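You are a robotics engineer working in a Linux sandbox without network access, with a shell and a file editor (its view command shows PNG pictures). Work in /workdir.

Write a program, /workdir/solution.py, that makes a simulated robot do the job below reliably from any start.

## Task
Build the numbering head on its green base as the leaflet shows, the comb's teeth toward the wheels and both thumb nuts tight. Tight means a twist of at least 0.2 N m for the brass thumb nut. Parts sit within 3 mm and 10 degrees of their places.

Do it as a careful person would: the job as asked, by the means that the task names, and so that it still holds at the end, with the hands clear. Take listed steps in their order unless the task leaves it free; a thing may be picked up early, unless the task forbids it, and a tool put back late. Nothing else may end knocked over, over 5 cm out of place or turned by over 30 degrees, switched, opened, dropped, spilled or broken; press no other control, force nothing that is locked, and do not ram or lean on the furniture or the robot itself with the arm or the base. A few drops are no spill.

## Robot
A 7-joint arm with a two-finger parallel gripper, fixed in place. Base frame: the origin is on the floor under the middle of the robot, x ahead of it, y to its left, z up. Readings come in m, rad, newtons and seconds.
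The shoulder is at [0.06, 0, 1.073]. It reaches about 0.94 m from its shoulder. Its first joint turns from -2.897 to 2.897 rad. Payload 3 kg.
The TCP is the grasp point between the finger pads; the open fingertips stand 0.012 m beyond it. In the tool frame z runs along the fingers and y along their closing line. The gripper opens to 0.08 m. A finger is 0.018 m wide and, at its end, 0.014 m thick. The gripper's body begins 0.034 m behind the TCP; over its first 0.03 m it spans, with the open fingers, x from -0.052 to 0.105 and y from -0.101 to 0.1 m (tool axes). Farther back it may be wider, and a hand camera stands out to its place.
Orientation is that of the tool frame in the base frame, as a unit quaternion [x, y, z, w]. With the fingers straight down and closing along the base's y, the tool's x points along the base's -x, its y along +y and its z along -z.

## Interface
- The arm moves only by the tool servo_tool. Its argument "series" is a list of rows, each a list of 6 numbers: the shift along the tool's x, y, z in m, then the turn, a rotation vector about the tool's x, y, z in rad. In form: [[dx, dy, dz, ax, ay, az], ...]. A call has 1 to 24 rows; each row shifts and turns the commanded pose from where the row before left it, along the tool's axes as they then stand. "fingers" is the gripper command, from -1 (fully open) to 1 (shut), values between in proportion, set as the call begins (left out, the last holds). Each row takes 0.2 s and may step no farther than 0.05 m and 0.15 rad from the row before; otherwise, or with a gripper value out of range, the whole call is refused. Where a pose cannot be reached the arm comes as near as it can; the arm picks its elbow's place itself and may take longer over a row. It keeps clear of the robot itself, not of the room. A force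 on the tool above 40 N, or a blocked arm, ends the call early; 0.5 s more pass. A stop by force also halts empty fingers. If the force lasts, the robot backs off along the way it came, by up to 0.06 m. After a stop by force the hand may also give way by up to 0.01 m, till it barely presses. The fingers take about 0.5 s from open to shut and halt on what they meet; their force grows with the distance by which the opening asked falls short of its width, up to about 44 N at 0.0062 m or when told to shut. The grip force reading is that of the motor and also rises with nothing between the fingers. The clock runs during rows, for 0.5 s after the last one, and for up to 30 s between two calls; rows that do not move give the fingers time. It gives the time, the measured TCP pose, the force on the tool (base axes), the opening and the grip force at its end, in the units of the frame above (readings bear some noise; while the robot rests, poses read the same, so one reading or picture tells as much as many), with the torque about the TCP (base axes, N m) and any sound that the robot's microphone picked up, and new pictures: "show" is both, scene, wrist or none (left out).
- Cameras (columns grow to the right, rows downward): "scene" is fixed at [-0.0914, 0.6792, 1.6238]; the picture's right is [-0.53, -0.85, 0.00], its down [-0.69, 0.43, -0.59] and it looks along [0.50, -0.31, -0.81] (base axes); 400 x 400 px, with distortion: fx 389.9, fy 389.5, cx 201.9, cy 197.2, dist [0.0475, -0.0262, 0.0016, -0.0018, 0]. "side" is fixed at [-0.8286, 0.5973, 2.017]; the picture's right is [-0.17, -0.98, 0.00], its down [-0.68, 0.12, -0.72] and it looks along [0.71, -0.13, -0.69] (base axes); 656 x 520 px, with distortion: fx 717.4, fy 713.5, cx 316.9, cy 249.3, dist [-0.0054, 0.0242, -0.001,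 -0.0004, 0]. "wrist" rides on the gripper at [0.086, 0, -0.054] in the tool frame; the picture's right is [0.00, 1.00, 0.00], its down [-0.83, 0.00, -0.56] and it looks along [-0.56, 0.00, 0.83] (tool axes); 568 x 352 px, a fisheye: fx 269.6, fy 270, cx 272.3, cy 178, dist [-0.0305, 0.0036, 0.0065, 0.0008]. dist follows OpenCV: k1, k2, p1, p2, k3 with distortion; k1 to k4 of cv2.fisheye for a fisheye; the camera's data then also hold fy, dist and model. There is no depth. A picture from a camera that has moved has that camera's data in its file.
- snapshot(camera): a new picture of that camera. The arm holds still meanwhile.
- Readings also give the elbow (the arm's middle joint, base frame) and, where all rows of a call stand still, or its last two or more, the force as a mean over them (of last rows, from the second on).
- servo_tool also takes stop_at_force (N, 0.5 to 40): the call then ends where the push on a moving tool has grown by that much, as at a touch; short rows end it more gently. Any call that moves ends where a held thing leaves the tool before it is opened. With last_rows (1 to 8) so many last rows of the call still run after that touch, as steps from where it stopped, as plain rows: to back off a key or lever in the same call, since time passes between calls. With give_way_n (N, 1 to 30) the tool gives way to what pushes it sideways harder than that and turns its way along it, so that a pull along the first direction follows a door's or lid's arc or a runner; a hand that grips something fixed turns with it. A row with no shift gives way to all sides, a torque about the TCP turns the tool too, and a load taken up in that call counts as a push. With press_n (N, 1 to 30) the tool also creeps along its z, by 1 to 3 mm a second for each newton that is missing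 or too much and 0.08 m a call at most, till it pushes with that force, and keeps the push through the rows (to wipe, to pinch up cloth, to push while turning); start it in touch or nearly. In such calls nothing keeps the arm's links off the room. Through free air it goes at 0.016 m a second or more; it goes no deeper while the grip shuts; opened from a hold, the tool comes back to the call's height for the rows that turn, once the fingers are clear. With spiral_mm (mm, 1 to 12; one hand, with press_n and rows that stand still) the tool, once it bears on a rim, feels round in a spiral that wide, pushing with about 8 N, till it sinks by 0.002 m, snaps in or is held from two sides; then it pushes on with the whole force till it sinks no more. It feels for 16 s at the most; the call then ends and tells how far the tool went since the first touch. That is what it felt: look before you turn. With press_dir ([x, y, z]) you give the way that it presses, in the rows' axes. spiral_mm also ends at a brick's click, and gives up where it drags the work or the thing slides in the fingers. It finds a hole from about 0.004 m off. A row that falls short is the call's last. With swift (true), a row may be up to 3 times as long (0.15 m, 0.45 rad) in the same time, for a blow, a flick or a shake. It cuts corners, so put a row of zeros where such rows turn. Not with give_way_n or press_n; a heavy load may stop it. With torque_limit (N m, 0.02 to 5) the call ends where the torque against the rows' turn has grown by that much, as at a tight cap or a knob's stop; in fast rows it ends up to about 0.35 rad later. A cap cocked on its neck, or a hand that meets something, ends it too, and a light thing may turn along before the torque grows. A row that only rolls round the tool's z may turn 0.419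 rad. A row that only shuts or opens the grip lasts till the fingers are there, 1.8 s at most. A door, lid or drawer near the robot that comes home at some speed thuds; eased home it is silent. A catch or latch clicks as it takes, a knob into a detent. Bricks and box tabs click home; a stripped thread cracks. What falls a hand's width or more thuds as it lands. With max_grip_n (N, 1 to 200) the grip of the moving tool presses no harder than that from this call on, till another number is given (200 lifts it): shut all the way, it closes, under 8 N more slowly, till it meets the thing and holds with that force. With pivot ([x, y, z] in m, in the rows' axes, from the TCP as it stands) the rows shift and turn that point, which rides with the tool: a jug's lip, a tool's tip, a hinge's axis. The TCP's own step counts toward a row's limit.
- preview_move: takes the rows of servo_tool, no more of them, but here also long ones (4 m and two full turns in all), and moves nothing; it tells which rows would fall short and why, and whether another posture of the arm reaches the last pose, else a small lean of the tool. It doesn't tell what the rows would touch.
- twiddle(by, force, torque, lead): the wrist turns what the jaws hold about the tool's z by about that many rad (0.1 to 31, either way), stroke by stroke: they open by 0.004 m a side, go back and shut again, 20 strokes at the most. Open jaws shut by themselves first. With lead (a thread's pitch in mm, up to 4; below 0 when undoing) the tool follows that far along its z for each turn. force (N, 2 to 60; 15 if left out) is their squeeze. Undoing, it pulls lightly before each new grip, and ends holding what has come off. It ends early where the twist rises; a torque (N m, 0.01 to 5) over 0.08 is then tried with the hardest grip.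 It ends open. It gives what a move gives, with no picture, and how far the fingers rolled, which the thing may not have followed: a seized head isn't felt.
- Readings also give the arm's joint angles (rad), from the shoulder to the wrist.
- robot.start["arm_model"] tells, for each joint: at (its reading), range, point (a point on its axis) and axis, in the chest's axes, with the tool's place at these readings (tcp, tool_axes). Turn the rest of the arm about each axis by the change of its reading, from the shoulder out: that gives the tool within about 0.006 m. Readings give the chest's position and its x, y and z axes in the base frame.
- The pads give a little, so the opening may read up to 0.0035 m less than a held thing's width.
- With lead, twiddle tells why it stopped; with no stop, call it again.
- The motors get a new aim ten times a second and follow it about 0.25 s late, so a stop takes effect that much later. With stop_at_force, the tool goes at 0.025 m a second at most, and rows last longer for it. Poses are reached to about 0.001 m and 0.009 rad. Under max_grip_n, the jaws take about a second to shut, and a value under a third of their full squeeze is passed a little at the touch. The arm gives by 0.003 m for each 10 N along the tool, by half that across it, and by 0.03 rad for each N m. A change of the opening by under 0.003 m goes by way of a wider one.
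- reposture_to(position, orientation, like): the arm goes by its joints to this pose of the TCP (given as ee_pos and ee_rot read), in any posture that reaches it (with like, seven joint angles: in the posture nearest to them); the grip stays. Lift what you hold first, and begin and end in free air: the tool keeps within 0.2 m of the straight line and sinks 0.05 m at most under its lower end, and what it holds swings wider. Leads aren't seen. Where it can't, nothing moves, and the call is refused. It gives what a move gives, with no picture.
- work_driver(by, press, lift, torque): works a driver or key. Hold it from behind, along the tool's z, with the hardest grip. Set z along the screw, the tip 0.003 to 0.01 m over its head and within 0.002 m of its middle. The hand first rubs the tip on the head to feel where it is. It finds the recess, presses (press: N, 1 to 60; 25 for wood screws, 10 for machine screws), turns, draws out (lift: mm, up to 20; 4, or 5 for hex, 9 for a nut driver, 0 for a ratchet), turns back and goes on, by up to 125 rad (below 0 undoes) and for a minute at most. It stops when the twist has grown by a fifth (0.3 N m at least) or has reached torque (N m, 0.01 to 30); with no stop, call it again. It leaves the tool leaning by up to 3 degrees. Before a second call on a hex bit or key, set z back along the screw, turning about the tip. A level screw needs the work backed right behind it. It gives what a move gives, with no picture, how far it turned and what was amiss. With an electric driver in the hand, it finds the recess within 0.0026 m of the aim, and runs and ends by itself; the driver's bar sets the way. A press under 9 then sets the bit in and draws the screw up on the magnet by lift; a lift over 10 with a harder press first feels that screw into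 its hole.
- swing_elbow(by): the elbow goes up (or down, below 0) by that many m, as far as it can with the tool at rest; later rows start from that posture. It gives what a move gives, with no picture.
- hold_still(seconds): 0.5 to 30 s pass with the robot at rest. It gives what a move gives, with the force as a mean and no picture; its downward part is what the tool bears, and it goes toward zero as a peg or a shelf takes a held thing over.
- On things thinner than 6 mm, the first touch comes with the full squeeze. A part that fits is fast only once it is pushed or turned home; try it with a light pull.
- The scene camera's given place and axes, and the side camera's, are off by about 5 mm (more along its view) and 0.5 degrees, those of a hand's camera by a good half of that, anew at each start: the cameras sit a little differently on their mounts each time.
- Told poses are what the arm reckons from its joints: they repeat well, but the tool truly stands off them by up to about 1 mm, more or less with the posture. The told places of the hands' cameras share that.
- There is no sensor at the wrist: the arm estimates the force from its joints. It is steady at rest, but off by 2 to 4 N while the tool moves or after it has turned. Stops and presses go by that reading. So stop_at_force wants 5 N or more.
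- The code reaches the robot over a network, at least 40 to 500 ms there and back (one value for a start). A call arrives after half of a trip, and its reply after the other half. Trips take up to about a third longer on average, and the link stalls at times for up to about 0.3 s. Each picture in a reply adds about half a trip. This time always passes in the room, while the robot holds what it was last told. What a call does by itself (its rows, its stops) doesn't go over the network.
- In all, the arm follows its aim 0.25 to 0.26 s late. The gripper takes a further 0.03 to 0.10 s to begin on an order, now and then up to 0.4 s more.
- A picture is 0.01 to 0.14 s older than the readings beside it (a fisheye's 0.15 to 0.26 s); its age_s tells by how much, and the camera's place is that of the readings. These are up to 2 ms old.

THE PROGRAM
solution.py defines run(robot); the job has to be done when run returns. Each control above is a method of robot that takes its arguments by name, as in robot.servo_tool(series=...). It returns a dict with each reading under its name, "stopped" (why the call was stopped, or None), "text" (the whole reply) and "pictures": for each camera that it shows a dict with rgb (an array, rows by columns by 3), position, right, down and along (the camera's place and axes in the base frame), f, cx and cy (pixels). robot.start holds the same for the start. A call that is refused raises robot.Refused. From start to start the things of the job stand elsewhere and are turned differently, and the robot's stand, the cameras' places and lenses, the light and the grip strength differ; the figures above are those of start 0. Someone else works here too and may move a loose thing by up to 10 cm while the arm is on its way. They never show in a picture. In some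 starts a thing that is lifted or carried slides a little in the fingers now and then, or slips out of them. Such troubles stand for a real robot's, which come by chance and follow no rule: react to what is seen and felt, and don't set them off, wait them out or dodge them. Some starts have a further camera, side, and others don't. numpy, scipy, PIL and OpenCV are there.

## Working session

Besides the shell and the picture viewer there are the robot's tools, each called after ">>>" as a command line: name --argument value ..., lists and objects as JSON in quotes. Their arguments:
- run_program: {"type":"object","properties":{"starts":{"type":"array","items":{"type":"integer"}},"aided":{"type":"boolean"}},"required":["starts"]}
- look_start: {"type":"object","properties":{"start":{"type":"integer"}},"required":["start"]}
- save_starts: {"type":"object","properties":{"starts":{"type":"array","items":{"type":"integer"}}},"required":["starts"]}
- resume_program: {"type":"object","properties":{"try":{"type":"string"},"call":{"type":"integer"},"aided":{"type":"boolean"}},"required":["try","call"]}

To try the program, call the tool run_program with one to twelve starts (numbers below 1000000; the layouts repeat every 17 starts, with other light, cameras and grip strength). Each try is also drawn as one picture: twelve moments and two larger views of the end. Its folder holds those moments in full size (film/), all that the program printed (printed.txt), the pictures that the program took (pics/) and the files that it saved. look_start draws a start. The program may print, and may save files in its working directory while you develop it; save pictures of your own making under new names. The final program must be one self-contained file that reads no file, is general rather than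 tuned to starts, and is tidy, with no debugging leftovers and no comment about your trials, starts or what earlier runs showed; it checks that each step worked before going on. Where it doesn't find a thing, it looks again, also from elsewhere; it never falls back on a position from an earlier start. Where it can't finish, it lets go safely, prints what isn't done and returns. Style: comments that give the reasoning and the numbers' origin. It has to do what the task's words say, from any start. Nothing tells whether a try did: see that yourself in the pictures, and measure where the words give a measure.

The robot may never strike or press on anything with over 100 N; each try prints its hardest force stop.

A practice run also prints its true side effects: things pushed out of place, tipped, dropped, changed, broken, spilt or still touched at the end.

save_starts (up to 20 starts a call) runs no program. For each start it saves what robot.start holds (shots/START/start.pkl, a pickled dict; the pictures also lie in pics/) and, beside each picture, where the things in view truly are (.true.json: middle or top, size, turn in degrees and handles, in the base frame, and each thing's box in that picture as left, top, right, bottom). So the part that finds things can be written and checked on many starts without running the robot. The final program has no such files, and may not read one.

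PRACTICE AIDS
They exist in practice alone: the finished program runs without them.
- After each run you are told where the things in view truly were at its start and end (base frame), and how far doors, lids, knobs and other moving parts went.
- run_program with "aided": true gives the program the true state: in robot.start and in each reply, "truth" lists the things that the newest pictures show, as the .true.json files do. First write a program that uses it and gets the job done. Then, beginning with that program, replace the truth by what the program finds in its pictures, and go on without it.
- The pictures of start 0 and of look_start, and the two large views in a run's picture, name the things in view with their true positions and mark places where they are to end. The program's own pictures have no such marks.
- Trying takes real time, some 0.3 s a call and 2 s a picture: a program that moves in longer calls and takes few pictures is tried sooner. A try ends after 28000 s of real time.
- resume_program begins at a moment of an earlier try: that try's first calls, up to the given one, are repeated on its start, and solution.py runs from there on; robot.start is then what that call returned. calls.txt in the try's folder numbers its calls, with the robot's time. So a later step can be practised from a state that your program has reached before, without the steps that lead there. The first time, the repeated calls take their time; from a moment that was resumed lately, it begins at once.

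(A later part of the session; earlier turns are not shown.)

```bash
cd /workdir; cat src/p9*.py
```

```text
class Job:
    """Builds the numbering head, one part after the other, and checks each."""

    def __init__(self, robot):
        self.robot, self.arm = robot, Arm(robot)
        self.bench = None
        self.load = None
        self.steps = list(STEPS)
        self.overviews = 0
        self.first_views, self.first_parts = [], []     # the table as it was found
        self.empty_spots = []   # where the present search has looked in vain

    @property
    def goal(self):
        """Where the part of the present step belongs."""
        return self.bench.base @ self.steps[0][1]

    # Moving

    def boxes(self, opening):
        """The room that the hand and its load take up, while the fingers go to an opening."""
        held = [[[self.load.points.min(0), self.load.points.max(0)]]] if self.load else [hand_boxes(opening)]
        return np.concatenate([hand_boxes(self.arm.opening)] + held)

    def travel(self, goal, opening=0.08):
        """Goes to a pose clear of all that is known, and comes to rest there. Empty fingers take on that opening."""
        options = {} if self.load else {"fingers": fingers_for(opening)}
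        for _ in range(2):
            if self.bench:
                path = self.bench.path(self.arm.aim, goal, self.boxes(opening), bool(self.load))
            else:
                path = self.arm.between(self.arm.aim, goal)
            arrived = self.arm.go(*path, still=2, **options)
            self.check_load()
            if arrived:
                return
        raise Trouble("the arm didn't get to its goal")

    def straighten(self):
        """Unwinds the arm if need be, 0.1 m higher than the leaflet and where the upper arm is about upright."""
        arm, way = self.arm, bearing(self.bench.base.p - self.arm.shoulder)
        if arm.is_wound_up():
            LOG('  wound up', arm.now["joint angles"], arm.now["t"])  #DEV
            pose = Frame(at_height(arm.shoulder + 0.55 * heading(way), self.bench.table + 0.39), tool_axes(way))
            with contextlib.suppress(Trouble):
                self.travel(pose)
            if np.linalg.norm(arm.pose.p - pose.p) < 0.02:
                arm.unwind(pose)

    def rise(self, height):
        self.arm.go(self.arm.aim.raised(height), step=0.015, still=2)

    def check_load(self):
        if self.load and self.arm.opening < self.load.width - 8 * MM:
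            self.load = None
            raise Trouble("it slipped out of the fingers")

    def look_from(self, pose):
        self.travel(self.bench.cleared(pose, self.boxes(0.08), self.bench.obstacles()) if self.bench else pose)
        return self.arm.look()

    def look_at(self, point, distance, yaw, pitch):
        return self.look_from(self.arm.aimed_at(point, distance, tool_axes(yaw, pitch)))

    # Getting to know the table

    def overview(self, base):
        """Three pictures from along the table; each time from other places, in case a thing was hidden."""
        out = facing_outward(self.arm, base)
        ahead, twist, pitch = ((0, 0, 0.35), (0.07, 0.5, 0.2), (-0.05, -0.5, 0.2))[self.overviews % 3]
        self.overviews += 1
        table = Frame(base.p - BASE_HEIGHT * UP, turn_z(out))
        return [self.look_at(table.out([ahead, y, 0]), 0.36, out + twist * np.sign(y), pitch) for y in (-0.22, 0.03, 0.28)]

    def study_table(self):
        """Finds the base, the leaflet and the parts, and calibrates the hand's camera on the base."""
        arm = self.arm
        base, high = locate_base(self.robot, arm)
        self.first_views = self.overview(base)
        wide, close = [high] + self.first_views, []
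        # Its height shows only now, from pictures that are far apart.
        _, base = max((base_match(wide, base.p + rise * UP, 0.16) for rise in np.arange(-8, 9) * 0.01), key=first)
        _, base = fit(BASE, wide, base, [0.01, 0.01, 0.01, 0, 0, 0.1], (12, 8, 4, 3, 2))
        out = facing_outward(arm, base)
        for turned, pitch, distance in ((-1.4, 0, 0.19), (0, 0.45, 0.24), (0, -0.25, 0.21), (1.4, 0, 0.19), (2.4, 0.1, 0.2)):
            close.append(self.look_at(base.p + 0.03 * UP, distance, out + turned, pitch))
        base = calibrate(arm, wide + close, base)
        LOG('calibrated', base.p * 1e3, arm.mount.p * 1e3, np.array([support(BASE, [v], [base]) for v in wide + close]))  #DEV
        if support(BASE, close, [base] * len(close)) < 0.4:
            raise Trouble("the base doesn't look as it should")
        base = max((base, base.spun(np.pi)), key=lambda frame: support(SIDE_POSTS, close, [frame] * len(close)))
        leaflet = find_leaflet(wide + close, base)
        while leaflet is None and self.overviews < 3:
            wide += self.overview(base)
            leaflet = find_leaflet(wide + close, base)
        if leaflet is None:
            raise Trouble("the leaflet, which the hand has to keep clear of, wasn't found")
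        LOG('leaflet', base.into(leaflet.p), leaflet.R[:, 2])  #DEV
        self.bench = Bench(arm, base, leaflet)
        self.take_stock(self.first_views)
        if len(self.bench.loose) < len(STEPS):
            self.take_stock(self.overview(base))
        self.first_parts = [Part(part.kind, part.frame) for part in self.bench.loose]
        self.bench.note_rests(self.first_views)

    def take_stock(self, views):
        """Adds the parts that are still needed and wait in their usual way to those known."""
        bench, needed = self.bench, [kind for kind, _ in self.steps]
        for kind in dict.fromkeys(needed):
            known = [part for part in bench.loose if part.kind is kind]
            if len(known) < needed.count(kind):
                found = [new for new in find_parts(kind, views, bench)
                         if all(flat_distance(old.middle, new.middle) > 0.02 for old in bench.loose)]
                found = found[:needed.count(kind) - len(known)]
                bench.loose += sorted(found, key=lambda part: flat_distance(part.middle, self.arm.shoulder))
        STOCK(bench)  #DEV

    def find_base_again(self, views):
        """Follows the base in overview pictures, also where it has been moved a long way."""
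        bench, before = self.bench, self.bench.base
        if not follow_base(views, bench, []):
            _, base = base_match(views, before.p, 0.2)
            bench.move_base(base.spun(np.pi * (base.R[:, 0] @ before.R[:, 0] < 0)))
            if not follow_base(views, bench, []):
                bench.move_base(before)

    # Looking for what has fallen or been moved

    def inspect(self, kind, point):
        """Looks at a point from three sides; gives the support of the likeliest new part of this kind there, and the part."""
        bench, out = self.bench, bearing(point - self.arm.shoulder)
        views = [self.look_at(point, 0.2, out + turned, 0.15).behind(bench.built) for turned in (-1.2, 0.8, 2.8)]
        score, frame = find_fallen(kind, views, point, bench)
        part = Part(kind, teeth_side(views, frame)[0] if kind is COMB else frame, views)
        bench.settle(part)
        LOG('  inspect', kind.name, bench.base.into(point) * 1e3, 'sup %.2f' % score, has_colour(kind, views, frame), 'tilt %.0f' % np.degrees(np.arccos(np.clip(part.frame.R[2, 2], -1, 1))), ERR(kind, part.frame), 'call', len(REC.log) - 1)  #DEV
        NOTE('inspect', kind.name, part.frame, point, self.arm.mount)  #DEV
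        # Aslant, metal mirrors what is beside it, so a wrong colour only tells against a part.
        return score - 0.15 * (not has_colour(kind, views, frame)), part

    def find_again(self, kind, point):
        score, part = self.inspect(kind, point)
        if score < kind.least:
            raise Trouble(f"the {kind.name} didn't stay where it was left")
        self.bench.loose.insert(0, part)
        return part

    def search(self, kind):
        """Takes the first overview again, and looks closely where something new has the colour of this kind."""
        bench = self.bench
        views = [self.look_from(old.tool) for old in self.first_views]
        self.find_base_again(views)
        gone = [old for old in self.first_parts if all(flat_distance(old.middle, part.middle) > 0.01 for part in bench.loose)]
        NOTE('search', kind.name, [(p.kind.name, p.frame.p, p.frame.R) for p in gone], [(p.kind.name, p.frame.p, p.frame.R) for p in bench.built + bench.loose])  #DEV
        spots = new_spots(kind, views, [novelty(kind, old, new, gone) for old, new in zip(self.first_views, views)], bench)
        best = kind.least, None
        for spot in [spot for spot in spots if all(flat_distance(spot, empty) > 0.015 for empty in self.empty_spots)][:3]:
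            score, part = self.inspect(kind, spot)
            if score < kind.least:
                self.empty_spots.append(spot)
            best = max(best, (score, part), key=first)
            if score > kind.least + 0.12:
                break
        if best[1]:
            # It comes first, as it may lie on another part or in the way.
            bench.loose.insert(0, best[1])

    # Fetching a part

    def next_part(self, kind):
        """The first known part of a kind; looks around where none is known."""
        for attempt in range(5):
            for part in self.bench.loose:
                if part.kind is kind:
                    return part
            if attempt in (0, 2):
                self.take_stock(self.overview(self.bench.base))
            elif attempt in (1, 3):
                self.search(kind)
        raise Lost(f"no {kind.name} is to be seen on the table")

    def fetch(self, kind):
        """Takes a part so that it can go to its goal, if need be after putting it or a neighbour elsewhere."""
        for _ in range(6):
            self.straighten()
            part = self.next_part(kind)
            if self.pick(part, self.goal):
                return
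            if not self.rearrange(part):
                break
        # It may be a false find, so the search goes on elsewhere.
        self.bench.loose = [other for other in self.bench.loose if other is not part]
        self.empty_spots.append(part.middle)
        raise Trouble("no grip on it is within reach and clear of other things")

    def rearrange(self, part):
        """Gets a part into a better place for a grip, and tells whether there was a way to.

        It goes to a free spot: upright, else so aslant that it tips upright, else on its side, else as it
        lies. With no room for the fingers round it, it is drawn out; with none for the hand, a tall neighbour goes."""
        place, tilt = self.free_spot(), np.arccos(np.clip(part.frame.R[2, 2], -1, 1))
        tipping = 0.5 * np.arctan2(part.kind.width, part.kind.height)
        ways_up = [turn([0, angle, 0]) for angle in (0, tipping, np.pi / 2) if angle < tilt + 0.7 * (angle != tipping)] + [part.frame.R]
        neighbours = [other for other in self.bench.loose if other.kind.tall and 0 < flat_distance(other.middle, part.middle) < HAND_SPAN]
        return (any(self.move(part, Frame(place, R)) for R in ways_up) or self.drag(part)
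                or any(self.move(other, Frame(self.free_spot(part), other.frame.R)) for other in neighbours))

    def move(self, part, spot):
        picked = self.pick(part, spot)
        if picked:
            self.set_down(spot)
        return picked

    def drag(self, part):
        """Draws a part out under the fingertips, whose rubber holds better than what it lies on."""
        arm, plan = self.arm, self.bench.plan_drag(part)
        if plan:
            pose, shift = plan
            LOG(' drag', part.kind.name, 'yaw %.2f pitch %.2f' % (arm.yaw_and_lean(pose)[0], np.arcsin(pose.R[2, 0])), self.bench.base.into(part.middle) * 1e3, shift @ self.bench.base.R * 1e3, 'call', len(REC.log) - 1)  #DEV
            self.bench.failed.append(pose)
            self.travel(pose.raised(15 * MM), 0)
            arm.go(pose.raised(-3 * MM), step=0.002, stop_at_force=5)
            LOG('  touch', (arm.pose.p - pose.p) * 1e3, arm.now["wrist_force"])  #DEV
            arm.go(arm.aim.moved(shift), step=0.004, press_n=4, press_dir=(-UP @ pose.R).tolist())
            LOG('  dragged', (arm.pose.p - pose.p - shift) * 1e3, arm.now["wrist_force"], arm.now["stopped"])  #DEV
            arm.take_over(arm.now)
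            self.rise(20 * MM)
            self.bench.loose.remove(part)
            if flat_distance(self.find_again(part.kind, part.middle + 0.7 * shift).middle, part.middle) > 8 * MM:
                self.bench.failed.pop()
        return bool(plan)

    def plan(self, part, goal):
        """Plans a grip; a part that is the same either way up is tried with its other end for the top, too."""
        plan = self.bench.plan(part, goal)
        if plan is None and part.kind in REVERSIBLE and part.frame.R[2, 2] < 0.5:
            part.frame = part.kind.turned_over(part.frame)
            plan = self.bench.plan(part, goal)
        return plan

    def pick(self, part, goal):
        """Looks at a part closely, grips and lifts it. False if there is no way to, from where it lies."""
        arm, kind = self.arm, part.kind
        for _ in range(3):
            plan = self.plan(part, goal)
            if plan is None:
                return False
            pose, load, opening = plan
            self.bench.failed.append(pose)
            self.travel(pose.raised(part.points[:, 2].max() + 18 * MM - lowest(pose, hand_boxes(opening))), opening)
            self.bench.failed.pop()
            before = part.frame
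            self.look_closely(part)
            change = before.inverse() @ part.frame
            if np.linalg.norm(change.p) < 4 * MM and np.linalg.norm(rotvec(change.R)) < 0.2:
                break
        else:
            raise Trouble("it doesn't stay where it was seen")
        self.bench.loose.remove(part)
        self.bench.failed.append(pose)
        self.take_hold(part.frame, load)
        self.bench.failed.pop()
        arm.go(arm.aim.raised(15 * MM), step=0.008)
        self.check_load()
        return True

    def look_closely(self, part):
        """Corrects a part's place from a near picture; forgets the part if it is no longer there."""
        view = self.arm.look().behind(self.bench.built)
        score, frame = best_fit(part.kind, [view], [part.frame], 4 * MM, 0.7 * MM, reaches=(10, 5, 3, 2, 1.5))
        LOG(' hover', part.kind.name, 'sup %.2f' % score, (frame.p - part.frame.p) * 1e3, ERR(part.kind, frame))  #DEV
        NOTE('hover', part.kind.name, frame, self.arm.mount)  #DEV
        if score < part.kind.least:
            self.bench.loose.remove(part)
            raise Trouble("it is no longer where it was")
        part.frame, part.views = frame, part.views + [view]
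        if part.kind is COMB:
            part.frame, margin = teeth_side(part.views, frame)
            LOG('  teeth margin %.2f' % margin)  #DEV

    def take_hold(self, frame, load):
        """Lowers the open fingers to a part, slowly at the end, and shuts them to hold it as planned."""
        arm, kind, pose = self.arm, load.kind, frame @ load.frame.inverse()
< truncated lines 286-292 >
...ey keep
            # just clear of that and shut slowly: their rubber would catch on it and flip the part.
            arm.go(pose.raised(-6 * MM), step=0.002, stop_at_force=6)
            LOG('  felt', (arm.pose.p - pose.p) * 1e3, 'tips over table %.1f' % ((lowest(arm.pose, hand_boxes(0)) - self.bench.table) * 1e3), arm.now["wrist_force"])  #DEV
            arm.go(arm.pose.raised(0.6 * MM))
            arm.grip(0, force=7)
            LOG('  slow', (arm.pose.p - pose.p) * 1e3, arm.opening, arm.now["wrist_force"], arm.now["stopped"])  #DEV
        arm.grip(0)
        if not load.width - 6 * MM < arm.opening < load.width + 3 * MM:
            raise Trouble("the fingers didn't close on it")
        # Along their closing line the fingers centre it; otherwise it stays where it lay.
        held = arm.pose.inverse() @ frame
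        self.load = Load(kind, held.moved([0, load.frame.p[1] - held.p[1], 0]), load.width)

    def free_spot(self, away_from=None):
        """A point on the bare table, well within reach and as far from everything as can be."""
        bench = self.bench
        grid = top_grid(Frame(at_height(bench.base.p, bench.table)), 0.3, 0.3, 0.01)
        samples = [view.colours(grid) for view in self.first_views]
        bare = np.any([seen for _, seen in samples], 0)
        for rgb, seen in samples:
            shade = np.dstack(tint(rgb)[:2])
            bare &= ~seen | (np.linalg.norm(shade - np.median(shade[seen], 0), axis=2) < 0.15)
        spots = grid[cv2.erode(np.uint8(bare), np.ones((9, 9))) > 0]
        spots = [spot for spot in spots if 0.38 < flat_distance(spot, self.arm.shoulder) < 0.7
                 and (away_from is None or flat_distance(spot, away_from.middle) > HAND_SPAN)]
        if not spots:
            raise Trouble("there is no free spot on the table")
        things = bench.obstacles()[::3]
        return max(spots, key=lambda spot: bench.openness(spot, things) - 0.05 * flat_distance(spot, bench.base.p))

    # Putting it down

    def load_bottom(self, pose):
        return pose.out(self.load.points)[:, 2].min()

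    def bring(self, spot=None):
        """Takes the load to just over its post, or over a spot, and looks how it is held now.

        Gives the pose at which to let it go; None if, as it is held, there is none."""
        arm, bench, load = self.arm, self.bench, self.load
        top, base_known = bench.table + 10 * MM if spot else bench.tips, bool(spot)
        for _ in range(4):
            goal = spot or self.goal
            _, pose = bench.release(load, goal, 2.2 if load.kind is NUT and not spot else None)
            if pose is None:
                return None
            self.travel(pose.raised(top + 14 * MM - self.load_bottom(pose)))
            view = arm.look()
            score, held = fit_in_hand(load.kind, load.frame, view)
            LOG(' hand sup %.2f' % score, (held.p - load.frame.p) * 1e3, np.degrees(rotvec(held.R @ load.frame.R.T)), ERR(load.kind, arm.pose @ held), 'op', arm.opening)  #DEV
            NOTE('hand', load.kind.name, arm.pose @ held, arm.mount, arm.pose @ load.frame)  #DEV
            if score < 0.2:
                return pose if spot else None
            if not spot and not follow_base([view], bench, [Part(load.kind, arm.pose @ held)]) and not base_known:
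                self.find_base_again([view.behind([Part(load.kind, view.tool @ held)]) for view in self.overview(bench.base)])
                base_known = True
                continue
            better = (spot or self.goal) @ goal.inverse() @ pose @ load.frame @ held.inverse()
            change, load.frame = pose.inverse() @ better, held
            if np.linalg.norm(change.p) < 3 * MM and np.hypot(*rotvec(change.R)[:2]) < 0.06:
                return better
        return pose if spot else None

    def lower(self, pose, top, force=8):
        """Lines the load up just over a height, and lowers it to a pose till it meets something."""
        self.arm.go(pose.raised(max(top + 5 * MM - self.load_bottom(pose), 0)), step=0.01, still=1)
        arrived = self.arm.go(pose, step=0.005, stop_at_force=force)
        self.check_load()
        return arrived

    def let_go(self):
        """Opens the fingers and lifts them over the posts' tips."""
        arm = self.arm
        arm.grip((self.load or NUT).width + RELEASE)
        self.load = None
        self.rise(max(self.bench.tips + 20 * MM - lowest(arm.aim, hand_boxes(arm.opening)), 25 * MM))

    def set_down(self, spot):
        """Leaves the load on the table, to take a new grip on it, and looks how it has come to rest."""
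        kind = self.load.kind
        pose = self.bring(spot) or self.bring(Frame(spot.p, (self.arm.pose @ self.load.frame).R))
        if pose is None:
            raise Trouble("it can't be set down as it is held")
        self.lower(pose.raised(-MM), self.bench.table, force=6)
        middle = self.arm.pose.out(self.load.middle)
        LOG(' set down', kind.name, 'tilt %.0f' % np.degrees(np.arccos((self.arm.pose @ self.load.frame).R[2, 2])), 'low %.1f' % ((self.load_bottom(self.arm.pose) - self.bench.table) * 1e3), 'pitch %.2f' % np.arcsin(self.arm.pose.R[2, 0]), self.arm.now["stopped"])  #DEV
        self.let_go()
        self.find_again(kind, middle)

    def depth(self):
        """How far the load reaches below the posts' tips."""
        return self.bench.tips - self.load_bottom(self.arm.pose)

    def thread(self, kind):
        """Slips the load over its post, as far as the hand can follow it."""
        for nudge in NUDGES:
            pose = self.bring()
            if pose is None:
                break
            pose = pose.moved(nudge)
            arrived = self.lower(pose, self.bench.tips, force=6 if kind is NUT else 8)
            LOG(' thread', arrived, 'depth %.1f' % (self.depth() * 1e3), 'drop %.0f' % (((pose @ self.load.frame).p - self.goal.p)[2] * 1e3), 'F', self.arm.now["wrist_force"], 'yaw %.2f' % self.arm.yaw_and_lean(pose)[0])  #DEV
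            if kind is NUT:
                entered = self.start_nut(pose)
            elif kind.tall:
                entered = arrived or self.feel_in(pose)
            else:
                entered = arrived or self.depth() > 9 * MM
            if entered:
                return
            self.rise(max(self.depth(), 0) + 12 * MM)
        self.set_down(Frame(self.free_spot()))
        raise Trouble("it doesn't go over its post as it was held")

    def feel_in(self, pose):
        """Feels over the shoulder 14 mm down a side post, on which the sleeve and the comb have hardly any play."""
        arm = self.arm
        down = (arm.pose.R.T @ -UP).tolist()
        arm.take_over(self.robot.servo_tool(series=[STILL] * 2, press_n=8, spiral_mm=3, press_dir=down))
        self.check_load()
        LOG('  spiral depth %.1f' % (self.depth() * 1e3), arm.now["stopped"], arm.now["wrist_force"], arm.now["t"])  #DEV
        if self.depth() < 24 * MM:
            return False
        arm.go(Frame(at_height(arm.aim.p, pose.p[2] + MM), arm.aim.R), step=0.005, stop_at_force=8)
        return True

    # The thumb nuts

    def start_nut(self, pose):
        """Gives a nut that rests on its stud two thirds of a turn; a light pull tells if the thread has caught."""
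        arm = self.arm
        axis, start = Frame(at_height((pose @ self.load.frame).p, 0)), Frame(at_height(pose.p, arm.pose.p[2]), pose.R)
        arm.go(*[axis.spun(-angle) @ axis.inverse() @ start for angle in np.arange(0.14, 4.3, 0.14)], press_n=5)
        arm.take_over(arm.now)
        self.check_load()
        low = arm.pose
        arm.go(low.raised(8 * MM), step=0.002, stop_at_force=6)
        caught = arm.pose.p[2] - low.p[2] < 2 * MM
        LOG('  turned, sank %.1f' % ((start.p[2] - low.p[2]) * 1e3), 'caught', caught, 'rose %.1f' % ((arm.pose.p[2] - low.p[2]) * 1e3), arm.now["wrist_force"])  #DEV
        self.check_load()
        if caught:
            arm.go(low)
        return caught

    def reach_round_nut(self, frame):
        """Lowers the open fingers round a nut on its stud. Held off its middle, it would drag the base along."""
        arm = self.arm
        # From this yaw the last joint has room for a half turn.
        R = tool_axes(bearing(frame.p - arm.shoulder) + arm.mid_yaw + 0.4)
        self.travel(Frame(frame.p + 25 * MM * UP, R), NUT.width + RELEASE)
        if not arm.go(Frame(frame.p + MM * UP, R), step=0.005, stop_at_force=9):
            raise Trouble("the fingers met something on the way down")

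    def nut_holds(self):
        """Twists a nut with the full grip, and tells whether it stood still.

        The fingers slip round it only at about 0.3 N m. Then its twelve corners push them
        apart by 1.7 mm, once in 0.52 rad; while it turns along, their opening doesn't change."""
        arm, openings = self.arm, []
        arm.grip(0, force=28)
        for _ in range(6):
            arm.go(arm.aim.spun(0.11), still=1)
            openings.append(arm.opening)
            LOG('   twist', arm.now["torque"][2], arm.opening, arm.now["grip_force"], np.hypot(*arm.now["wrist_force"][:2]).round(1), NUTYAW())  #DEV
        arm.grip(NUT.width + RELEASE)
        arm.go(arm.aim.spun(-0.66))
        return np.ptp(openings) > 0.7 * MM

    def tighten(self, frame):
        """Runs a started nut down its thread, of 1 mm pitch, till it sits on the plate and takes the twist."""
        arm, tight = self.arm, False
        for _ in range(8):
            self.straighten()
            self.reach_round_nut(frame)
            # Seen from above, a seated nut seems up to 2 mm too high.
            if frame.p[2] - self.goal.p[2] < 3 * MM:
                tight = self.nut_holds() and self.nut_holds()
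            if not tight:
                arm.take_over(self.robot.twiddle(by=31, force=15, torque=0.15, lead=1.0))
                LOG(' twiddle', arm.now["stopped"], arm.now.get("fingers rolled"), arm.now.get("strokes"), NUTYAW(), 't', arm.now["t"])  #DEV
            self.let_go()
            frame = self.find_on_post(NUT)
            if frame is None:
                raise Trouble("it came off its stud")
            if tight and frame.p[2] - self.goal.p[2] < 3.5 * MM:
                return
            tight = False
            if QUICK: return  #DEV
        raise Trouble("it doesn't come tight")

    # The whole job

    def find_on_post(self, kind):
        """Looks for a part on its post, from its seat up; None if two more looks from other sides don't show it."""
        bench = self.bench
        for turned in (None, 0.0, 0.9):
            if turned is None:
                view = self.arm.look()
            else:
                view = self.look_at(self.goal.p, 0.2, facing_outward(self.arm, bench.base) + turned, 0.1)
            follow_base([view], bench, [Part(kind, self.goal)])
            seated = [self.goal.spun(spin) for spin in kind.spins()] if kind is RATCHET else [self.goal]
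            heights = np.arange(0, bench.tips + kind.height - self.goal.p[2], 3 * MM)
            for rises in (heights[:4 if kind is NUT else 1], heights):
                guesses = [frame.raised(rise) for frame in seated for rise in rises]
                score, frame = best_fit(kind, [view], guesses, 0.5 * MM, 1.5 * MM, reaches=(3, 2, 1.5, 1.5))
                LOG(' seat sup %.2f' % score, (frame.p - self.goal.p) * 1e3, has_colour(kind, [view], frame), ERR(kind, frame), 't', self.arm.now["t"])  #DEV
                NOTE('seat', kind.name, frame, self.arm.mount)  #DEV
                if score > kind.least and has_colour(kind, [view], frame):
                    return frame
        return None

    def recover(self, kind):
        """Frees the hand after a trouble, and finds out where the part is; gives its frame if it is on its post."""
        arm, bench = self.arm, self.bench
        if not self.load:
            arm.grip(max(arm.opening, kind.width + RELEASE))
        self.rise(30 * MM)
        self.check_load()
        if self.load and (self.load.kind is not kind or self.load.width != kind.width):
            self.set_down(Frame(self.free_spot(), (arm.pose @ self.load.frame).R))
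        known = sum(part.kind is kind for part in bench.loose)
        if self.load or known >= sum(needed is kind for needed, _ in self.steps):
            return None
        on_post = self.find_on_post(kind) if flat_distance(arm.pose.p, self.goal.p) < 0.06 else None
        if on_post is None:
            self.search(kind)
        return on_post

    def install(self, kind):
        """Does one step, and takes it up again from where the part is when something goes wrong."""
        on_post, troubled = None, False
        self.bench.failed, self.empty_spots = [], []
        for _ in range(8):
            try:
                if troubled:
                    on_post = self.recover(kind)
                troubled = False
                if on_post is None:
                    if not self.load:
                        self.fetch(kind)
                    self.thread(kind)
                    self.let_go()
                    on_post = self.find_on_post(kind)
                if on_post is None:
                    raise Trouble("it isn't on its post")
                if kind is NUT:
                    return self.tighten(on_post)
                if on_post.p[2] - self.goal.p[2] < 2.5 * MM:
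                    return
                print(f"{kind.name}: it has stuck above its seat")
                self.bench.loose.insert(0, Part(kind, on_post))
                on_post = None
            except Trouble as trouble:
                print(f"{kind.name}: {trouble}")
                LOG('TROUBLE', kind.name, trouble, 'call', len(REC.log) - 1, self.arm.now.get('sound'))  #DEV
                troubled = True
        raise Lost(f"the {kind.name} can't be fitted")

    def build(self):
        if self.bench is None:
            self.study_table()
        while self.steps:
            kind = self.steps[0][0]
            LOG('STEP', 17 - len(self.steps), kind.name, 'call', len(REC.log) - 1)  #DEV
            SAVE(self)  #DEV
            self.install(kind)
            self.bench.built.append(Part(kind, self.goal))
            self.steps.pop(0)

    def withdraw(self):
        """Puts down what is still held, right where it is if need be, and lifts the hand clear."""
        if self.load:
            with contextlib.suppress(Trouble):
                self.set_down(Frame(self.free_spot()))
        if self.load:
            self.arm.go(self.arm.aim.raised(self.bench.table - self.load_bottom(self.arm.aim)), step=0.003, stop_at_force=6)
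            self.let_go()
        self.rise(0.08)


def run(robot):
    job = Job(robot)
    try:
        job.build()
        print("The numbering head is built and both thumb nuts are tight.")
    except (Trouble, Lost) as trouble:
        print(f"Stopped: {trouble}. Not fitted: {', '.join(kind.name for kind, _ in job.steps)}.")
    job.withdraw()
```

```bash
cd /workdir; sed -n 280,296p src/p9_job.py; cat src/p5_parts.py src/p6_finding.py
```

```text
            part.frame, margin = teeth_side(part.views, frame)
            LOG('  teeth margin %.2f' % margin)  #DEV

    def take_hold(self, frame, load):
        """Lowers the open fingers to a part, slowly at the end, and shuts them to hold it as planned."""
        arm, kind, pose = self.arm, load.kind, frame @ load.frame.inverse()
        LOG(' pick', kind.name, 'yaw %.2f pitch %.2f roll %.2f spare %.0f' % (arm.yaw_and_lean(pose)[0], np.arcsin(pose.R[2, 0]), pose.R[2, 1], arm.spare_reach(pose) * 1e3), 'open', arm.opening, 'pinch', pose.into(frame.out([0, 0, -kind.pinch[0]])) * 1e3, 'call', len(REC.log) - 1)  #DEV
        heights = arm.aim.p[2] - pose.p[2] - 5 * MM, 4 * MM, 2 * MM, MM, 0
        arm.go(*map(pose.raised, heights), step=0.005, stop_at_force=9)
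        if np.linalg.norm(arm.pose.p - pose.p) > 3 * MM:
            raise Trouble("the fingers met something on the way down")
        if not kind.tall and lowest(pose, hand_boxes(0)) > frame.out([0, 0, -kind.pinch[0]])[2] - 2 * MM:
            # The fingertips hardly get down a thin rim, so they feel for what it lies on. They keep
            # just clear of that and shut slowly: their rubber would catch on it and flip the part.
            arm.go(pose.raised(-6 * MM), step=0.002, stop_at_force=6)
            LOG('  felt', (arm.pose.p - pose.p) * 1e3, 'tips over table %.1f' % ((lowest(arm.pose, hand_boxes(0)) - self.bench.table) * 1e3), arm.now["wrist_force"])  #DEV
            arm.go(arm.pose.raised(0.6 * MM))


class Kind:
    """What is known of one sort of part. Measures are given in mm from the middle of its top face.

    rests:   the height of its top face over the table where it waits
    repeats: how often its outline repeats in a full turn; 0 for round
    pinch:   how far under the top face the pads meet it, and how far beyond the TCP
    least:   the least share of its edges that a near picture has to bear out
    colour:  a test of its redness, yellowness and brightness (see `tint`)
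    """

    def __init__(self, name, outline, height, holes, rests, repeats, pinch, least, colour):
        self.name, self.repeats, self.least, self.colour = name, repeats, least, colour
        self.height, self.rests, self.pinch = height * MM, rests * MM, np.multiply(pinch, MM)
        self.radius, self.width = np.linalg.norm(outline, axis=1).max() * MM, np.ptp(outline[:, 1]) * MM
        self.flat_sides = len(outline) == 4
        self.tall = self.height > 2 * self.radius
        self.shape = Shape().prism(outline, 0, -height)
        for hole in holes:
            self.shape.rim(hole).rim(hole, -height, -UP)
        self.body = self.shape.points
        # Where its colour is read: on the top face or, as that is small and may glare, half way down.
        ring = 0.75 * np.r_[outline, (outline + np.roll(outline, 1, 0)) / 2]
        self.face = np.c_[ring, np.full(len(ring), -height / 2 * self.tall)] * MM

    def turned_over(self, frame):
        """The frame of a part that takes up the same space the other way up."""
        return frame @ Frame(-self.height * UP, turn([np.pi, 0, 0]))

    def spins(self):
        """Turns about its axis that are about 3 mm apart at its rim."""
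        return np.arange(0, 2 * np.pi / self.repeats, 3 * MM / self.radius) if self.repeats else [0.0]


def is_black(red, yellow, bright):
    return bright < 80


def is_steel(red, yellow, bright):
    return (bright > 80) & (abs(red) < 0.2) & (abs(yellow) < 0.2)


def is_brass(red, yellow, bright):
    return (yellow > 0.25) & (red < 0.55)


def is_wood(red, yellow, bright):
    """Wood is two thirds as red as it is yellow, in any light; brass is yellower."""
    return (yellow > 0.15) & (abs(yellow - 1.5 * red) < 0.17)


def is_blue(red, yellow, bright):
    return (red < 0.05) & (yellow < 0.08)


def is_red(red, yellow, bright):
    return red > 0.55


# The parts' measures were taken from close pictures and from the fingers' opening.
SAW = np.hstack([polygon(15.5, 10), polygon(12.9, 10, start=0.11)]).reshape(-1, 2)
BORE = [polygon(4.4, 12)]
RATCHET = Kind("black ratchet", SAW, 4, BORE, 25, 10, (2, 6), 0.27, is_black)
STEEL = Kind("steel wheel", polygon(19), 8, BORE, 29, 0, (4, 6), 0.43, is_steel)
BRASS = Kind("brass wheel", polygon(19), 8, BORE, 29, 0, (4, 6), 0.43, is_brass)
SLEEVE = Kind("sleeve", polygon(10, 24), 70, [polygon(3.4, 12)], 70, 0, (14, 4), 0.42, is_brass)
COMB = Kind("comb", rectangle(10, 10), 70, [rectangle(4.4, 4.4)], 70, 4, (14, 4), 0.38, is_blue)
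PLATE = Kind("top plate", rectangle(58, 16), 6, BORE + [polygon(3.6, 12, x) for x in (-43, 43)], 22, 2, (3, 6), 0.43, is_red)
NUT = Kind("thumb nut", polygon(13, 24), 14, [polygon(3.1, 12)], 14, 0, (7, 8), 0.33, is_brass)
# These look the same either way up; a ratchet's teeth would point the wrong way round.
REVERSIBLE = STEEL, BRASS, SLEEVE, PLATE

# The nut's lowest 4 mm are a narrower boss, which shows only from below.
NUT.shape = Shape().prism(polygon(13, 24), 0, -10).rim(polygon(3.1, 12))
NUT.shape.rim(polygon(8, 24), -14, -UP).rim(polygon(3.1, 12), -14, -UP)

# The comb's five grey teeth point along its x, 12 mm apart like the ratchets that they face.
TEETH = Shape(behind=MM * np.array([(-10.5, -10.5, -70), (10.5, 10.5, 0.5)]))
for level, side in itertools.product(-19.5 - 12 * np.arange(5), (-1, 1)):
    TEETH.line(np.array([11, 5.7 * side, level]), np.array([22, 0.5 * side, level]), UP, -UP)
COMB.body = np.r_[COMB.body, TEETH.points]

# The base, from the middle of its red plate's top, 30 mm over the table; x runs to the square post.
BASE_HEIGHT, POST_PITCH, POST_TIP = 30 * MM, 43 * MM, 84 * MM
BASE = Shape().rim(rectangle(57.7, 15.8)).prism(polygon(4), 76, 8, ends=False)
for bolt in rectangle(60, 36):
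    BASE.rim(polygon(4, 12, *bolt), -3.9)
SIDE_POSTS = Shape().prism(rectangle(4, 4, 43), 70, 4).prism(polygon(3, 24, -43), 78, 4, ends=False)
LEAFLET = 0.42, 0.30    # an A3 sheet on a stand


def seat(along, top, spin=0.0):
    return Frame((along, 0, top * MM), turn_z(spin))


# The leaflet's steps: each part and the place of its top face on the base.
STEPS = [step for i in range(5) for step in ((RATCHET, seat(0, 12 * i + 4)), (STEEL, seat(0, 12 * i + 12)))]
STEPS += [(BRASS, seat(0, 68)), (SLEEVE, seat(-POST_PITCH, 70)), (COMB, seat(POST_PITCH, 70, np.pi)),
          (PLATE, seat(0, 76)), (NUT, seat(-POST_PITCH, 90)), (NUT, seat(POST_PITCH, 90))]


class Part:
    """A part, where it lies, and the pictures in which it was found there."""

    def __init__(self, kind, frame, views=()):
        self.kind, self.frame, self.views = kind, frame, list(views)

    @property
    def points(self):
        return self.frame.out(self.kind.body)

    @property
    def middle(self):
        return self.frame.out([0, 0, -self.kind.height / 2])


class Load(Part):
    """A part in the fingers, with its frame in the tool's and its width between the pads."""

    def __init__(self, kind, frame, width):
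        super().__init__(kind, frame)
        self.width = width


def top_grid(frame, half_x, half_y, cell):
    """Points that cover a rectangle in a frame's plane, as a picture's rows and columns."""
    x, y = np.meshgrid(np.arange(-half_x, half_x, cell), np.arange(-half_y, half_y, cell))
    return frame.out(np.dstack([x, y, 0 * x]))


def tint(rgb):
    """Redness and yellowness as logs of ratios, which shade doesn't change, and the brightness."""
    logs = np.log(rgb + 8)
    return logs[..., 0] - logs[..., 1], logs[..., 1] - logs[..., 2], rgb.mean(-1)


def has_colour(kind, views, frame):
    tints = [tint(np.median(rgb[seen], 0)) for rgb, seen in (v.colours(frame.out(kind.face)) for v in views)
             if seen.mean() > 0.6]
    return bool(tints) and kind.colour(*np.mean(tints, 0))


def base_match(views, centre, half):
    """The level placement, near a centre, that looks most like a red bar on a green block, and its score."""
    cell = 4 * MM
    grid = top_grid(Frame(centre), half, half, cell)
    yaws, window = np.arange(0, np.pi, 0.13), top_grid(Frame(), 0.12, 0.121, cell)
    scores = np.zeros((len(yaws), *grid.shape[:2]))
    for view in views:
        rgb, seen = view.colours(grid)
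        redness, yellowness, _ = tint(rgb)
        red = np.clip((redness - 0.2) / 0.3, 0, 1) * np.clip((0.45 - yellowness) / 0.2, 0, 1) * seen
        green = np.clip(yellowness - redness, -0.1, 0.5) * (redness < 0.1) * seen
        for score, yaw in zip(scores, yaws):
            x, y, _ = abs(window @ turn_z(yaw) / MM).transpose(2, 0, 1)
            bar, block = (x < 56) & (y < 14), (x < 68) & (y < 44) & (y > 20)
            around = (x < 95) & (y < 75) & ((x > 80) | (y > 60))
            red_bar, green_block = (cv2.filter2D(np.float32(image), -1, inner / inner.sum() - outer / outer.sum())
                                    for image, inner, outer in ((red, bar, block), (green, block, around)))
            score += np.maximum(red_bar, 0) * np.maximum(green_block, 0)
    best = np.unravel_index(scores.argmax(), scores.shape)
    return scores[best], Frame(grid[best[1:]], turn_z(yaws[best[0]]))


def edge_field(views, grid):
    """How clearly and which way edges run in the grid's plane, with their angles doubled.

    Edges that aren't in that plane fall apart from view to view and average out."""
    field, count = 0, 0
    for view in views:
        colours, seen = view.colours(grid)
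        gx, gy = (cv2.Scharr(colours, -1, dx, 1 - dx) / 32 for dx in (1, 0))
        xx, yy, xy = (cv2.GaussianBlur((a * b).sum(2), (0, 0), 0.7) for a, b in ((gx, gx), (gy, gy), (gx, gy)))
        field = field + np.dstack([xx - yy, 2 * xy]) * (seen / (xx + yy + 2 * FAINT ** 2))[..., None]
        count = count + seen
    return np.float32(field / np.maximum(count, min(len(views), 2))[..., None])


def stencil(points, tangents, size):
    """A square picture, to match with `edge_field`, of edges at so many cells from its middle."""
    x, y = np.clip(np.round(points[:, :2]).astype(int) + size, 0, 2 * size).T
    angle = 2 * np.arctan2(tangents[:, 1], tangents[:, 0])
    picture = np.zeros((2 * size + 1, 2 * size + 1, 2), np.float32)
    np.add.at(picture, (y, x), -np.c_[np.cos(angle), np.sin(angle)])
    return picture


def outline_matches(kind, views, area, half_x, half_y, most):
    """The placements in the area's plane where the kind's top face fits the edges best."""
    cell = 1.5 * MM
    grid = top_grid(area, half_x, half_y, cell)
    field = edge_field(views, grid)
    rows = kind.shape.rows
    rows = rows[rows[:, 8] > 0.5]
    scores = []
    for spin in kind.spins():
        outline = stencil(rows[:, :3] @ turn_z(spin).T / cell, rows[:, 3:6] @ turn_z(spin).T, int(kind.radius / cell) + 2)
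        scores.append(sum(cv2.filter2D(field[..., i], -1, outline[..., i]) for i in (0, 1)) / len(rows))
    best, spin = np.max(scores, 0), np.array(kind.spins())[np.argmax(scores, 0)]
    peaks = np.argwhere((best > 0.2) & (best == cv2.dilate(best, np.ones((15, 15)))))
    peaks = sorted(map(tuple, peaks), key=lambda at: -best[at])[:most]
    return [Frame(grid[at], area.R @ turn_z(spin[at])) for at in peaks]


def best_fit(kind, views, guesses, shift, rise, tilt=0.0, reaches=(4, 3, 2, 1.5, 1.5)):
    """Fits a part from each guess, within these spreads; gives the best support and its placement."""
    sigma = [shift, shift, rise, tilt, tilt, 0.1 * bool(kind.repeats)]
    return max((fit(kind.shape, views, guess, sigma, reaches) for guess in guesses), key=first)


def teeth_evidence(views, frame):
    """How much the pictures speak for teeth on a comb's +x side: by their edges, and by their being grey."""
    edges, greys = np.concatenate([borne_out(TEETH, view, frame) for view in views]), []
    for view in views:
        points = TEETH.facing(frame.into(view.eye.p))[0] * (1, 0, 1)
        rgb, seen = view.colours(frame.out(points))
        red, yellow, _ = tint(rgb[seen])
        greys.append(np.exp(-0.5 * ((red + yellow) / 0.1) ** 2))
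    return (edges.sum() + 0.5 * np.concatenate(greys).sum()) / (len(edges) + 10)


def teeth_side(views, frame):
    """The comb's frame with x toward its teeth, and by how much that side beats the next likeliest."""
    ends = [frame] if frame.R[2, 2] > 0.9 else [frame, COMB.turned_over(frame)]
    sides = [end.spun(quarter * np.pi / 2) for end in ends for quarter in range(4)]
    (second, _), (best, side) = sorted(((teeth_evidence(views, side), side) for side in sides), key=first)[-2:]
    return side, best - second


def marked_points(views):
    """The places of marks, such as print, that show in two pictures from different sides."""
    sift, marks, points = cv2.SIFT_create(), [], []
    for view in views:
        keys, looks = sift.detectAndCompute(np.uint8(view.rgb.mean(2)), np.uint8(view.depth > 1))
        if len(keys) > 1:
            marks.append((view.eye.p, view.rays([key.pt for key in keys]) @ view.eye.R.T, looks))
    for (p, rays_p, looks_p), (q, rays_q, looks_q) in itertools.combinations(marks, 2):
        for pair, runner_up in cv2.BFMatcher().knnMatch(looks_p, looks_q, k=2):
            s, t = rays_p[pair.queryIdx], rays_q[pair.trainIdx]
            across = np.cross(s, t)
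            if pair.distance < 0.8 * runner_up.distance and np.linalg.norm(across) > 0.15:
                far_p, far_q, gap = np.linalg.solve(np.c_[s, -t, unit(across)], q - p)
                if min(far_p, far_q) > 0.05 and abs(gap) < 2 * MM:
                    points.append(p + far_p * s)
    return np.reshape(points, (-1, 3))


def find_leaflet(views, base):
    """The middle of the leaning leaflet, z out of its face; None if the pictures don't show it."""
    table = base.p[2] - BASE_HEIGHT
    points = marked_points(views)
    away = np.linalg.norm((points - base.p)[:, :2], axis=1)
    points, printed = points[(points[:, 2] > table + 15 * MM) & (away > 0.09) & (away < 0.7)], []
    for a, b, c in np.random.default_rng(0).choice(points, (800, 3)) if len(points) else []:
        normal = unit(np.cross(b - a, c - a))
        on = points[abs((points - a) @ normal) < 3 * MM]
        if 0.2 < abs(normal[2]) < 0.8 and len(on) > len(printed):
            printed = on
    if len(printed) < 25:
        return None
    centre = printed.mean(0)
    normal = np.linalg.svd(printed - centre, full_matrices=False)[2][2]
    normal *= np.sign(normal[2])
    level = unit(np.cross(UP, normal))
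    up_slope = np.cross(normal, level)
    foot = Frame(centre + up_slope * (table - centre[2]) / up_slope[2], np.c_[level, up_slope, normal])
    # The print doesn't show how far the sheet goes, so its two side edges are looked for.
    cell = 3 * MM
    edges = edge_field(views, top_grid(foot.moved(0.09 * up_slope), 0.4, 0.08, cell))[..., 0].mean(0)
    span = round(LEAFLET[0] / cell)
    middles = np.arange(len(edges) - span) * cell - 0.4 + LEAFLET[0] / 2
    left, right = np.percentile(foot.into(printed)[:, 0], (2, 98))
    covers = (middles - left < LEAFLET[0] / 2) & (right - middles < LEAFLET[0] / 2)
    return foot.nudged([middles[np.argmax(edges[:-span] + edges[span:] + covers)], LEAFLET[1] / 2, 0, 0, 0, 0])
```

```bash
cd /workdir; grep -n "STEP 13" -A70 runs/028_start177/dev.txt | cut -c1-230 | head -130
```

```text
166:STEP 13 comb call 238
167- hover comb sup 0.64 [ 0.94 -1.88  0.63] err [ 0.9 -0.7  0.8] tilt 0 dyaw 0
168-  teeth margin 0.39
169- hover comb sup 0.71 [-0.48  0.19  0.33] err [ 0.5 -0.5  1.1] tilt 0 dyaw 1
170-  teeth margin 0.43
171- pick comb yaw -0.75 pitch 0.00 roll 0.00 spare 125 open 0.0398 pinch [ 0.  0. 10.] call 242
172- hand sup 0.80 [-0.1   0.3  -0.07] [0.06 0.59 0.03] err [ 0.2 -1.1  0.6] tilt 0 dyaw 0 op 0.0199
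173-  base sup 0.74 [0.16 0.23 0.08] -0.2
174- thread True depth 66.3 drop 18 F [-0.1, 0.1, -0.4] yaw -1.11
175-  base sup 0.58 [0.28 0.78 0.05] -0.4
176- seat sup 0.64 [0.54 0.3  2.64] True err [-0.4 -0.2  2.5] tilt 0 dyaw 1 t 413.4
177- hover comb sup 0.71 [ 0.39 -0.85 -0.32] err [-0.1 -1.   2.2] tilt 0 dyaw -1
178-  teeth margin 0.11
179- hover comb sup 0.70 [ 0.1   0.34 -0.19] err [6.1 5.2 2. ] tilt 0 dyaw 89
180-  teeth margin 0.08
181- pick comb yaw 0.44 pitch 0.00 roll 0.00 spare 285 open 0.0398 pinch [ 0.  0. 10.] call 256
182- hand sup 0.83 [-0.19  0.3   0.56] [ 0.05  0.42 -0.01] err [ 7.  -7.1  1.2] tilt 0 dyaw 90 op 0.0199
183-  base sup 0.77 [-0.18 -1.06  0.07] 0.7
184- thread True depth 65.4 drop 18 F [-0.2, -1.0, -1.7] yaw -1.11
185-  base sup 0.70 [ 0.01 -0.39  0.23] -0.2
186- seat sup 0.64 [0.21 0.15 1.34] True err [ 7.2 -6.5  1.2] tilt 0 dyaw 90 t 436.4
187-STEP 14 top plate call 266
188- hover top plate sup 0.79 [-0.72 -0.21  1.24] err [-0.3 -1.7  0.6] tilt 0 dyaw 0
189- pick top plate yaw -2.23 pitch 0.00 roll 0.00 spare 253 open 0.0519 pinch [0. 0. 6.] call 268
190- hand sup 0.71 [0.17 0.36 2.73] [ 0.01  0.3  -0.05] err [-0.3 -0.7  0.4] tilt 0 dyaw -0 op 0.032
191-  base sup 0.73 [-0.11  0.45  0.1 ] 0.2
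192- thread True depth 10.7 drop 4 F [1.1, -0.5, -1.9] yaw 0.54
193-  base sup 0.79 [-0.26 -0.25  0.1 ] -0.1
194- seat sup 0.68 [-0.14  0.15  0.96] True err [ 0.6 -0.9  0.8] tilt 0 dyaw 0 t 457.3
195-STEP 15 thumb nut call 279
196- hover thumb nut sup 0.49 [2.09 1.19 0.53] err [ 0.3 -1.4  0.6] tilt 0
197- pick thumb nut yaw -0.68 pitch 0.00 roll 0.00 spare 258 open 0.0456 pinch [0. 0. 8.] call 281
198- hand sup 0.70 [ 1.16  0.17 -1.06] [ 0.   -0.56 -0.  ] err [ 0.5 -1.4  1.2] tilt 0 op 0.0246
199-  base sup 0.68 [-0.64  1.58  0.73] 0.5
200-   short stopped in row 3: the force on the tool changed by as much as was asked; the commanded pose now lies on the row's line, as far along as the tool got [ 1.18 -0.31 -5.98  4.12 -0.69 -0.68] [-0.1, 0.6, 0.0] [-0.857, 0.32
201- thread False depth 0.1 drop 2 F [-0.1, 0.6, 0.0] yaw 2.21
202-   short stopped in row 2: the force on the tool changed by as much as was asked; the commanded pose now lies on the row's line, as far along as the tool got [-0.03  0.05  8.    0.    0.    0.  ] [3.5, 1.4, 0.4] [-0.117, 0.188
203-  turned, sank 0.6 caught True rose 0.0 [3.5, 1.4, 0.4]
204-  base sup 0.73 [ 0.45 -2.4   0.56] -0.3
205- seat sup 0.42 [-0.43 -0.16  6.71] True err [ 1.3 -1.4  0.6] tilt 0 t 488.6
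206- twiddle None 18.675 7 [(0.856, -26.0)] t 556.5
207-  base sup 0.79 [0.13 0.55 1.13] 0.1
208- seat sup 0.55 [-0.42  0.42  5.14] True err [ 0.9 -0.6  2. ] tilt 0 t 558.9
209- twiddle the twist at the wrist rose to the torque asked for 14.94 7 [(0.853, -175.0)] t 625.9
210-  base sup 0.76 [-0.22 -0.85  0.38] -0.0
211- seat sup 0.39 [-0.45 -0.16  0.95] True err [ 1.7 -1.4  0.8] tilt 0 t 628.2
212-   twist 0.14 0.0246 23.9 6.5 [(0.853, -176.0)]
213-   twist 0.23 0.0246 24.2 7.9 [(0.853, 178.0)]
214-   twist 0.38 0.0246 23.5 5.5 [(0.853, 173.0)]
215-   twist 0.28 0.0254 24.2 3.0 [(0.853, 172.0)]
216-   twist 0.33 0.0261 23.6 2.8 [(0.853, 172.0)]
217-   twist 0.29 0.0261 24.0 1.0 [(0.853, 172.0)]
218-   twist -0.03 0.0257 24.2 2.2 [(0.853, 172.0)]
219-   twist -0.01 0.025 24.4 1.9 [(0.853, 172.0)]
220-   twist 0.31 0.0246 24.0 1.1 [(0.853, 172.0)]
221-   twist 0.15 0.025 23.7 2.1 [(0.853, 170.0)]
222-   twist 0.39 0.0257 24.4 3.6 [(0.853, 170.0)]
223-   twist 0.21 0.0261 24.1 1.3 [(0.853, 170.0)]
224-  base sup 0.70 [1.39 0.86 0.2 ] 0.1
225- seat sup 0.54 [-0.51 -0.36  1.37] True err [ 0.8 -0.2  1.3] tilt 0 t 657.4
226-STEP 16 thumb nut call 332
227- hover thumb nut sup 0.44 [1.11 1.51 0.5 ] err [ 1.3 -0.7 -0.1] tilt 0
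228- pick thumb nut yaw -0.70 pitch 0.00 roll 0.00 spare 168 open 0.0464 pinch [0. 0. 8.] call 334
229- hand sup 0.72 [ 1.27  0.25 -1.83] [ 0.01 -0.76  0.  ] err [ 0.5 -1.6  1.4] tilt 0 op 0.0261
230-  base sup 0.71 [-1.7   1.48  0.09] 0.2
231- hand sup 0.74 [ 0.58  0.1  -0.4 ] [ 0.01  0.36 -0.  ] err [ 1.7 -1.2  1.3] tilt 1 op 0.0261
232-  base sup 0.68 [0.18 0.02 0.11] -0.2
233-   short stopped in row 3: the force on the tool changed by as much as was asked; the commanded pose now lies on the row's line, as far along as the tool got [-0.39  0.53 -7.22  2.37  2.93  1.11] [-0.2, -0.4, 1.4] [-0.253, 0.2
234- thread False depth -1.2 drop 2 F [-0.2, -0.4, 1.4] yaw 2.03
235-   short stopped in row 2: the force on the tool changed by as much as was asked; the commanded pose now lies on the row's line, as far along as the tool got [ 0.01 -0.01  8.    0.   -0.    1.73] [2.7, 0.7, -0.6] [0.372, 0.225
236-  turned, sank 1.2 caught True rose 0.0 [2.7, 0.7, -0.6]
```

```bash
cd /workdir; grep -h -B1 "teeth margin" runs/0[12]*/dev.txt | grep -v "^--" | paste - - | awk '{print $NF, $0}' | sort -n | cut -c1-150 | head -30; echo; grep -c "teeth margin" runs/0[12]*/dev.txt | awk -F: '{s+=$2} END {print s}'; grep -n "stuck" runs/*/printed.txt
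```

```text
0.01  hover comb sup 0.39 [ 5.5  -0.27  0.09] err [-8.3  0.4  0.6] tilt 0 dyaw -34	  teeth margin 0.01
0.01  hover comb sup 0.72 [0.22 0.98 0.26] err [-6.6 -8.7 -0.5] tilt 0 dyaw -180	  teeth margin 0.01
0.08  hover comb sup 0.70 [ 0.1   0.34 -0.19] err [6.1 5.2 2. ] tilt 0 dyaw 89	  teeth margin 0.08
0.11  hover comb sup 0.71 [ 0.39 -0.85 -0.32] err [-0.1 -1.   2.2] tilt 0 dyaw -1	  teeth margin 0.11
0.27  hover comb sup 0.56 [-0.93 -0.12  0.4 ] err [ 5.3 -6.   1.4] tilt 0 dyaw -89	  teeth margin 0.27
0.29  hover comb sup 0.63 [-0.65  0.31  0.01] err [-0.6  0.7  0.9] tilt 67 dyaw 2	  teeth margin 0.29
0.31  hover comb sup 0.59 [0.12 0.55 0.13] err [-0.6 -0.   0.4] tilt 0 dyaw 1	  teeth margin 0.31
0.33  hover comb sup 0.87 [0.32 0.   0.41] err [ 0.4 -0.9  0.7] tilt 0 dyaw -1	  teeth margin 0.33
0.34  hover comb sup 0.74 [ 0.51 -0.49  0.13] err [ 0.6 -1.4 -0.1] tilt 0 dyaw -0	  teeth margin 0.34
0.35  hover comb sup 0.62 [ 0.13 -0.11  0.36] err [-1.2 -0.8  1.7] tilt 0 dyaw 1	  teeth margin 0.35
0.39  hover comb sup 0.64 [ 0.94 -1.88  0.63] err [ 0.9 -0.7  0.8] tilt 0 dyaw 0	  teeth margin 0.39
0.39  hover comb sup 0.80 [-0.35 -0.47  0.72] err [0.2 0.3 1.6] tilt 0 dyaw 0	  teeth margin 0.39
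0.41  hover comb sup 0.75 [ 0.73 -0.16  0.74] err [0.8 0.3 1. ] tilt 0 dyaw -0	  teeth margin 0.41
0.41  hover comb sup 0.78 [-0.22 -0.04  0.2 ] err [-0.9  0.4  0.5] tilt 0 dyaw -1	  teeth margin 0.41
0.43  hover comb sup 0.71 [-0.48  0.19  0.33] err [ 0.5 -0.5  1.1] tilt 0 dyaw 1	  teeth margin 0.43
0.43  hover comb sup 0.77 [ 0.14 -0.66  0.59] err [-0.4 -1.1  1. ] tilt 0 dyaw 0	  teeth margin 0.43
0.43  hover comb sup 0.78 [ 0.08 -0.12  0.5 ] err [-0.2 -0.6  0.7] tilt 0 dyaw 1	  teeth margin 0.43
0.43  hover comb sup 0.80 [0.34 0.47 0.46] err [0.6 0.8 1.6] tilt 0 dyaw 0	  teeth margin 0.43
0.43  hover comb sup 0.89 [-0.21 -0.    0.12] err [-0.9 -0.4  0.4] tilt 0 dyaw -0	  teeth margin 0.43
0.44  hover comb sup 0.75 [-0.34 -0.54  0.28] err [-1.  -0.8 -0.5] tilt 0 dyaw 0	  teeth margin 0.44
0.45  hover comb sup 0.53 [ 0.08 -0.05  0.23] err [-0.5 -0.2 -0.1] tilt 0 dyaw 1	  teeth margin 0.45
0.45  hover comb sup 0.83 [ 0.27  0.05 -2.33] err [-0.5  0.5 -2.8] tilt 90 dyaw 0	  teeth margin 0.45
0.46  hover comb sup 0.54 [-0.6  -1.44  0.12] err [-8.9 -1.9 -0.4] tilt 0 dyaw 91	  teeth margin 0.46
0.47  hover comb sup 0.63 [-0.63 -1.04  0.12] err [-0.6 -0.8 -0.7] tilt 0 dyaw 1	  teeth margin 0.47
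0.48  hover comb sup 0.68 [-0.01 -0.81  0.1 ] err [-0.2 -1.3  0.4] tilt 0 dyaw -0	  teeth margin 0.48
0.48  hover comb sup 0.75 [-0.25 -0.04  0.2 ] err [0.2 0.  0.2] tilt 0 dyaw 1	  teeth margin 0.48
0.48  hover comb sup 0.80 [ 0.1  -0.35  0.17] err [-0.  -0.1 -0. ] tilt 0 dyaw 1	  teeth margin 0.48
0.48  hover comb sup 0.82 [-0.47  0.05  0.26] err [-1.  -0.1  0.4] tilt 0 dyaw 0	  teeth margin 0.48
0.50  hover comb sup 0.85 [-0.16  0.54  0.01] err [-0.3  0.6  1.4] tilt 0 dyaw -1	  teeth margin 0.50
0.51  hover comb sup 0.78 [0.15 0.19 0.33] err [-0.5  1.3  1. ] tilt 0 dyaw -1	  teeth margin 0.51

35
runs/028_start177/printed.txt:3:comb: it has stuck above its seat
```

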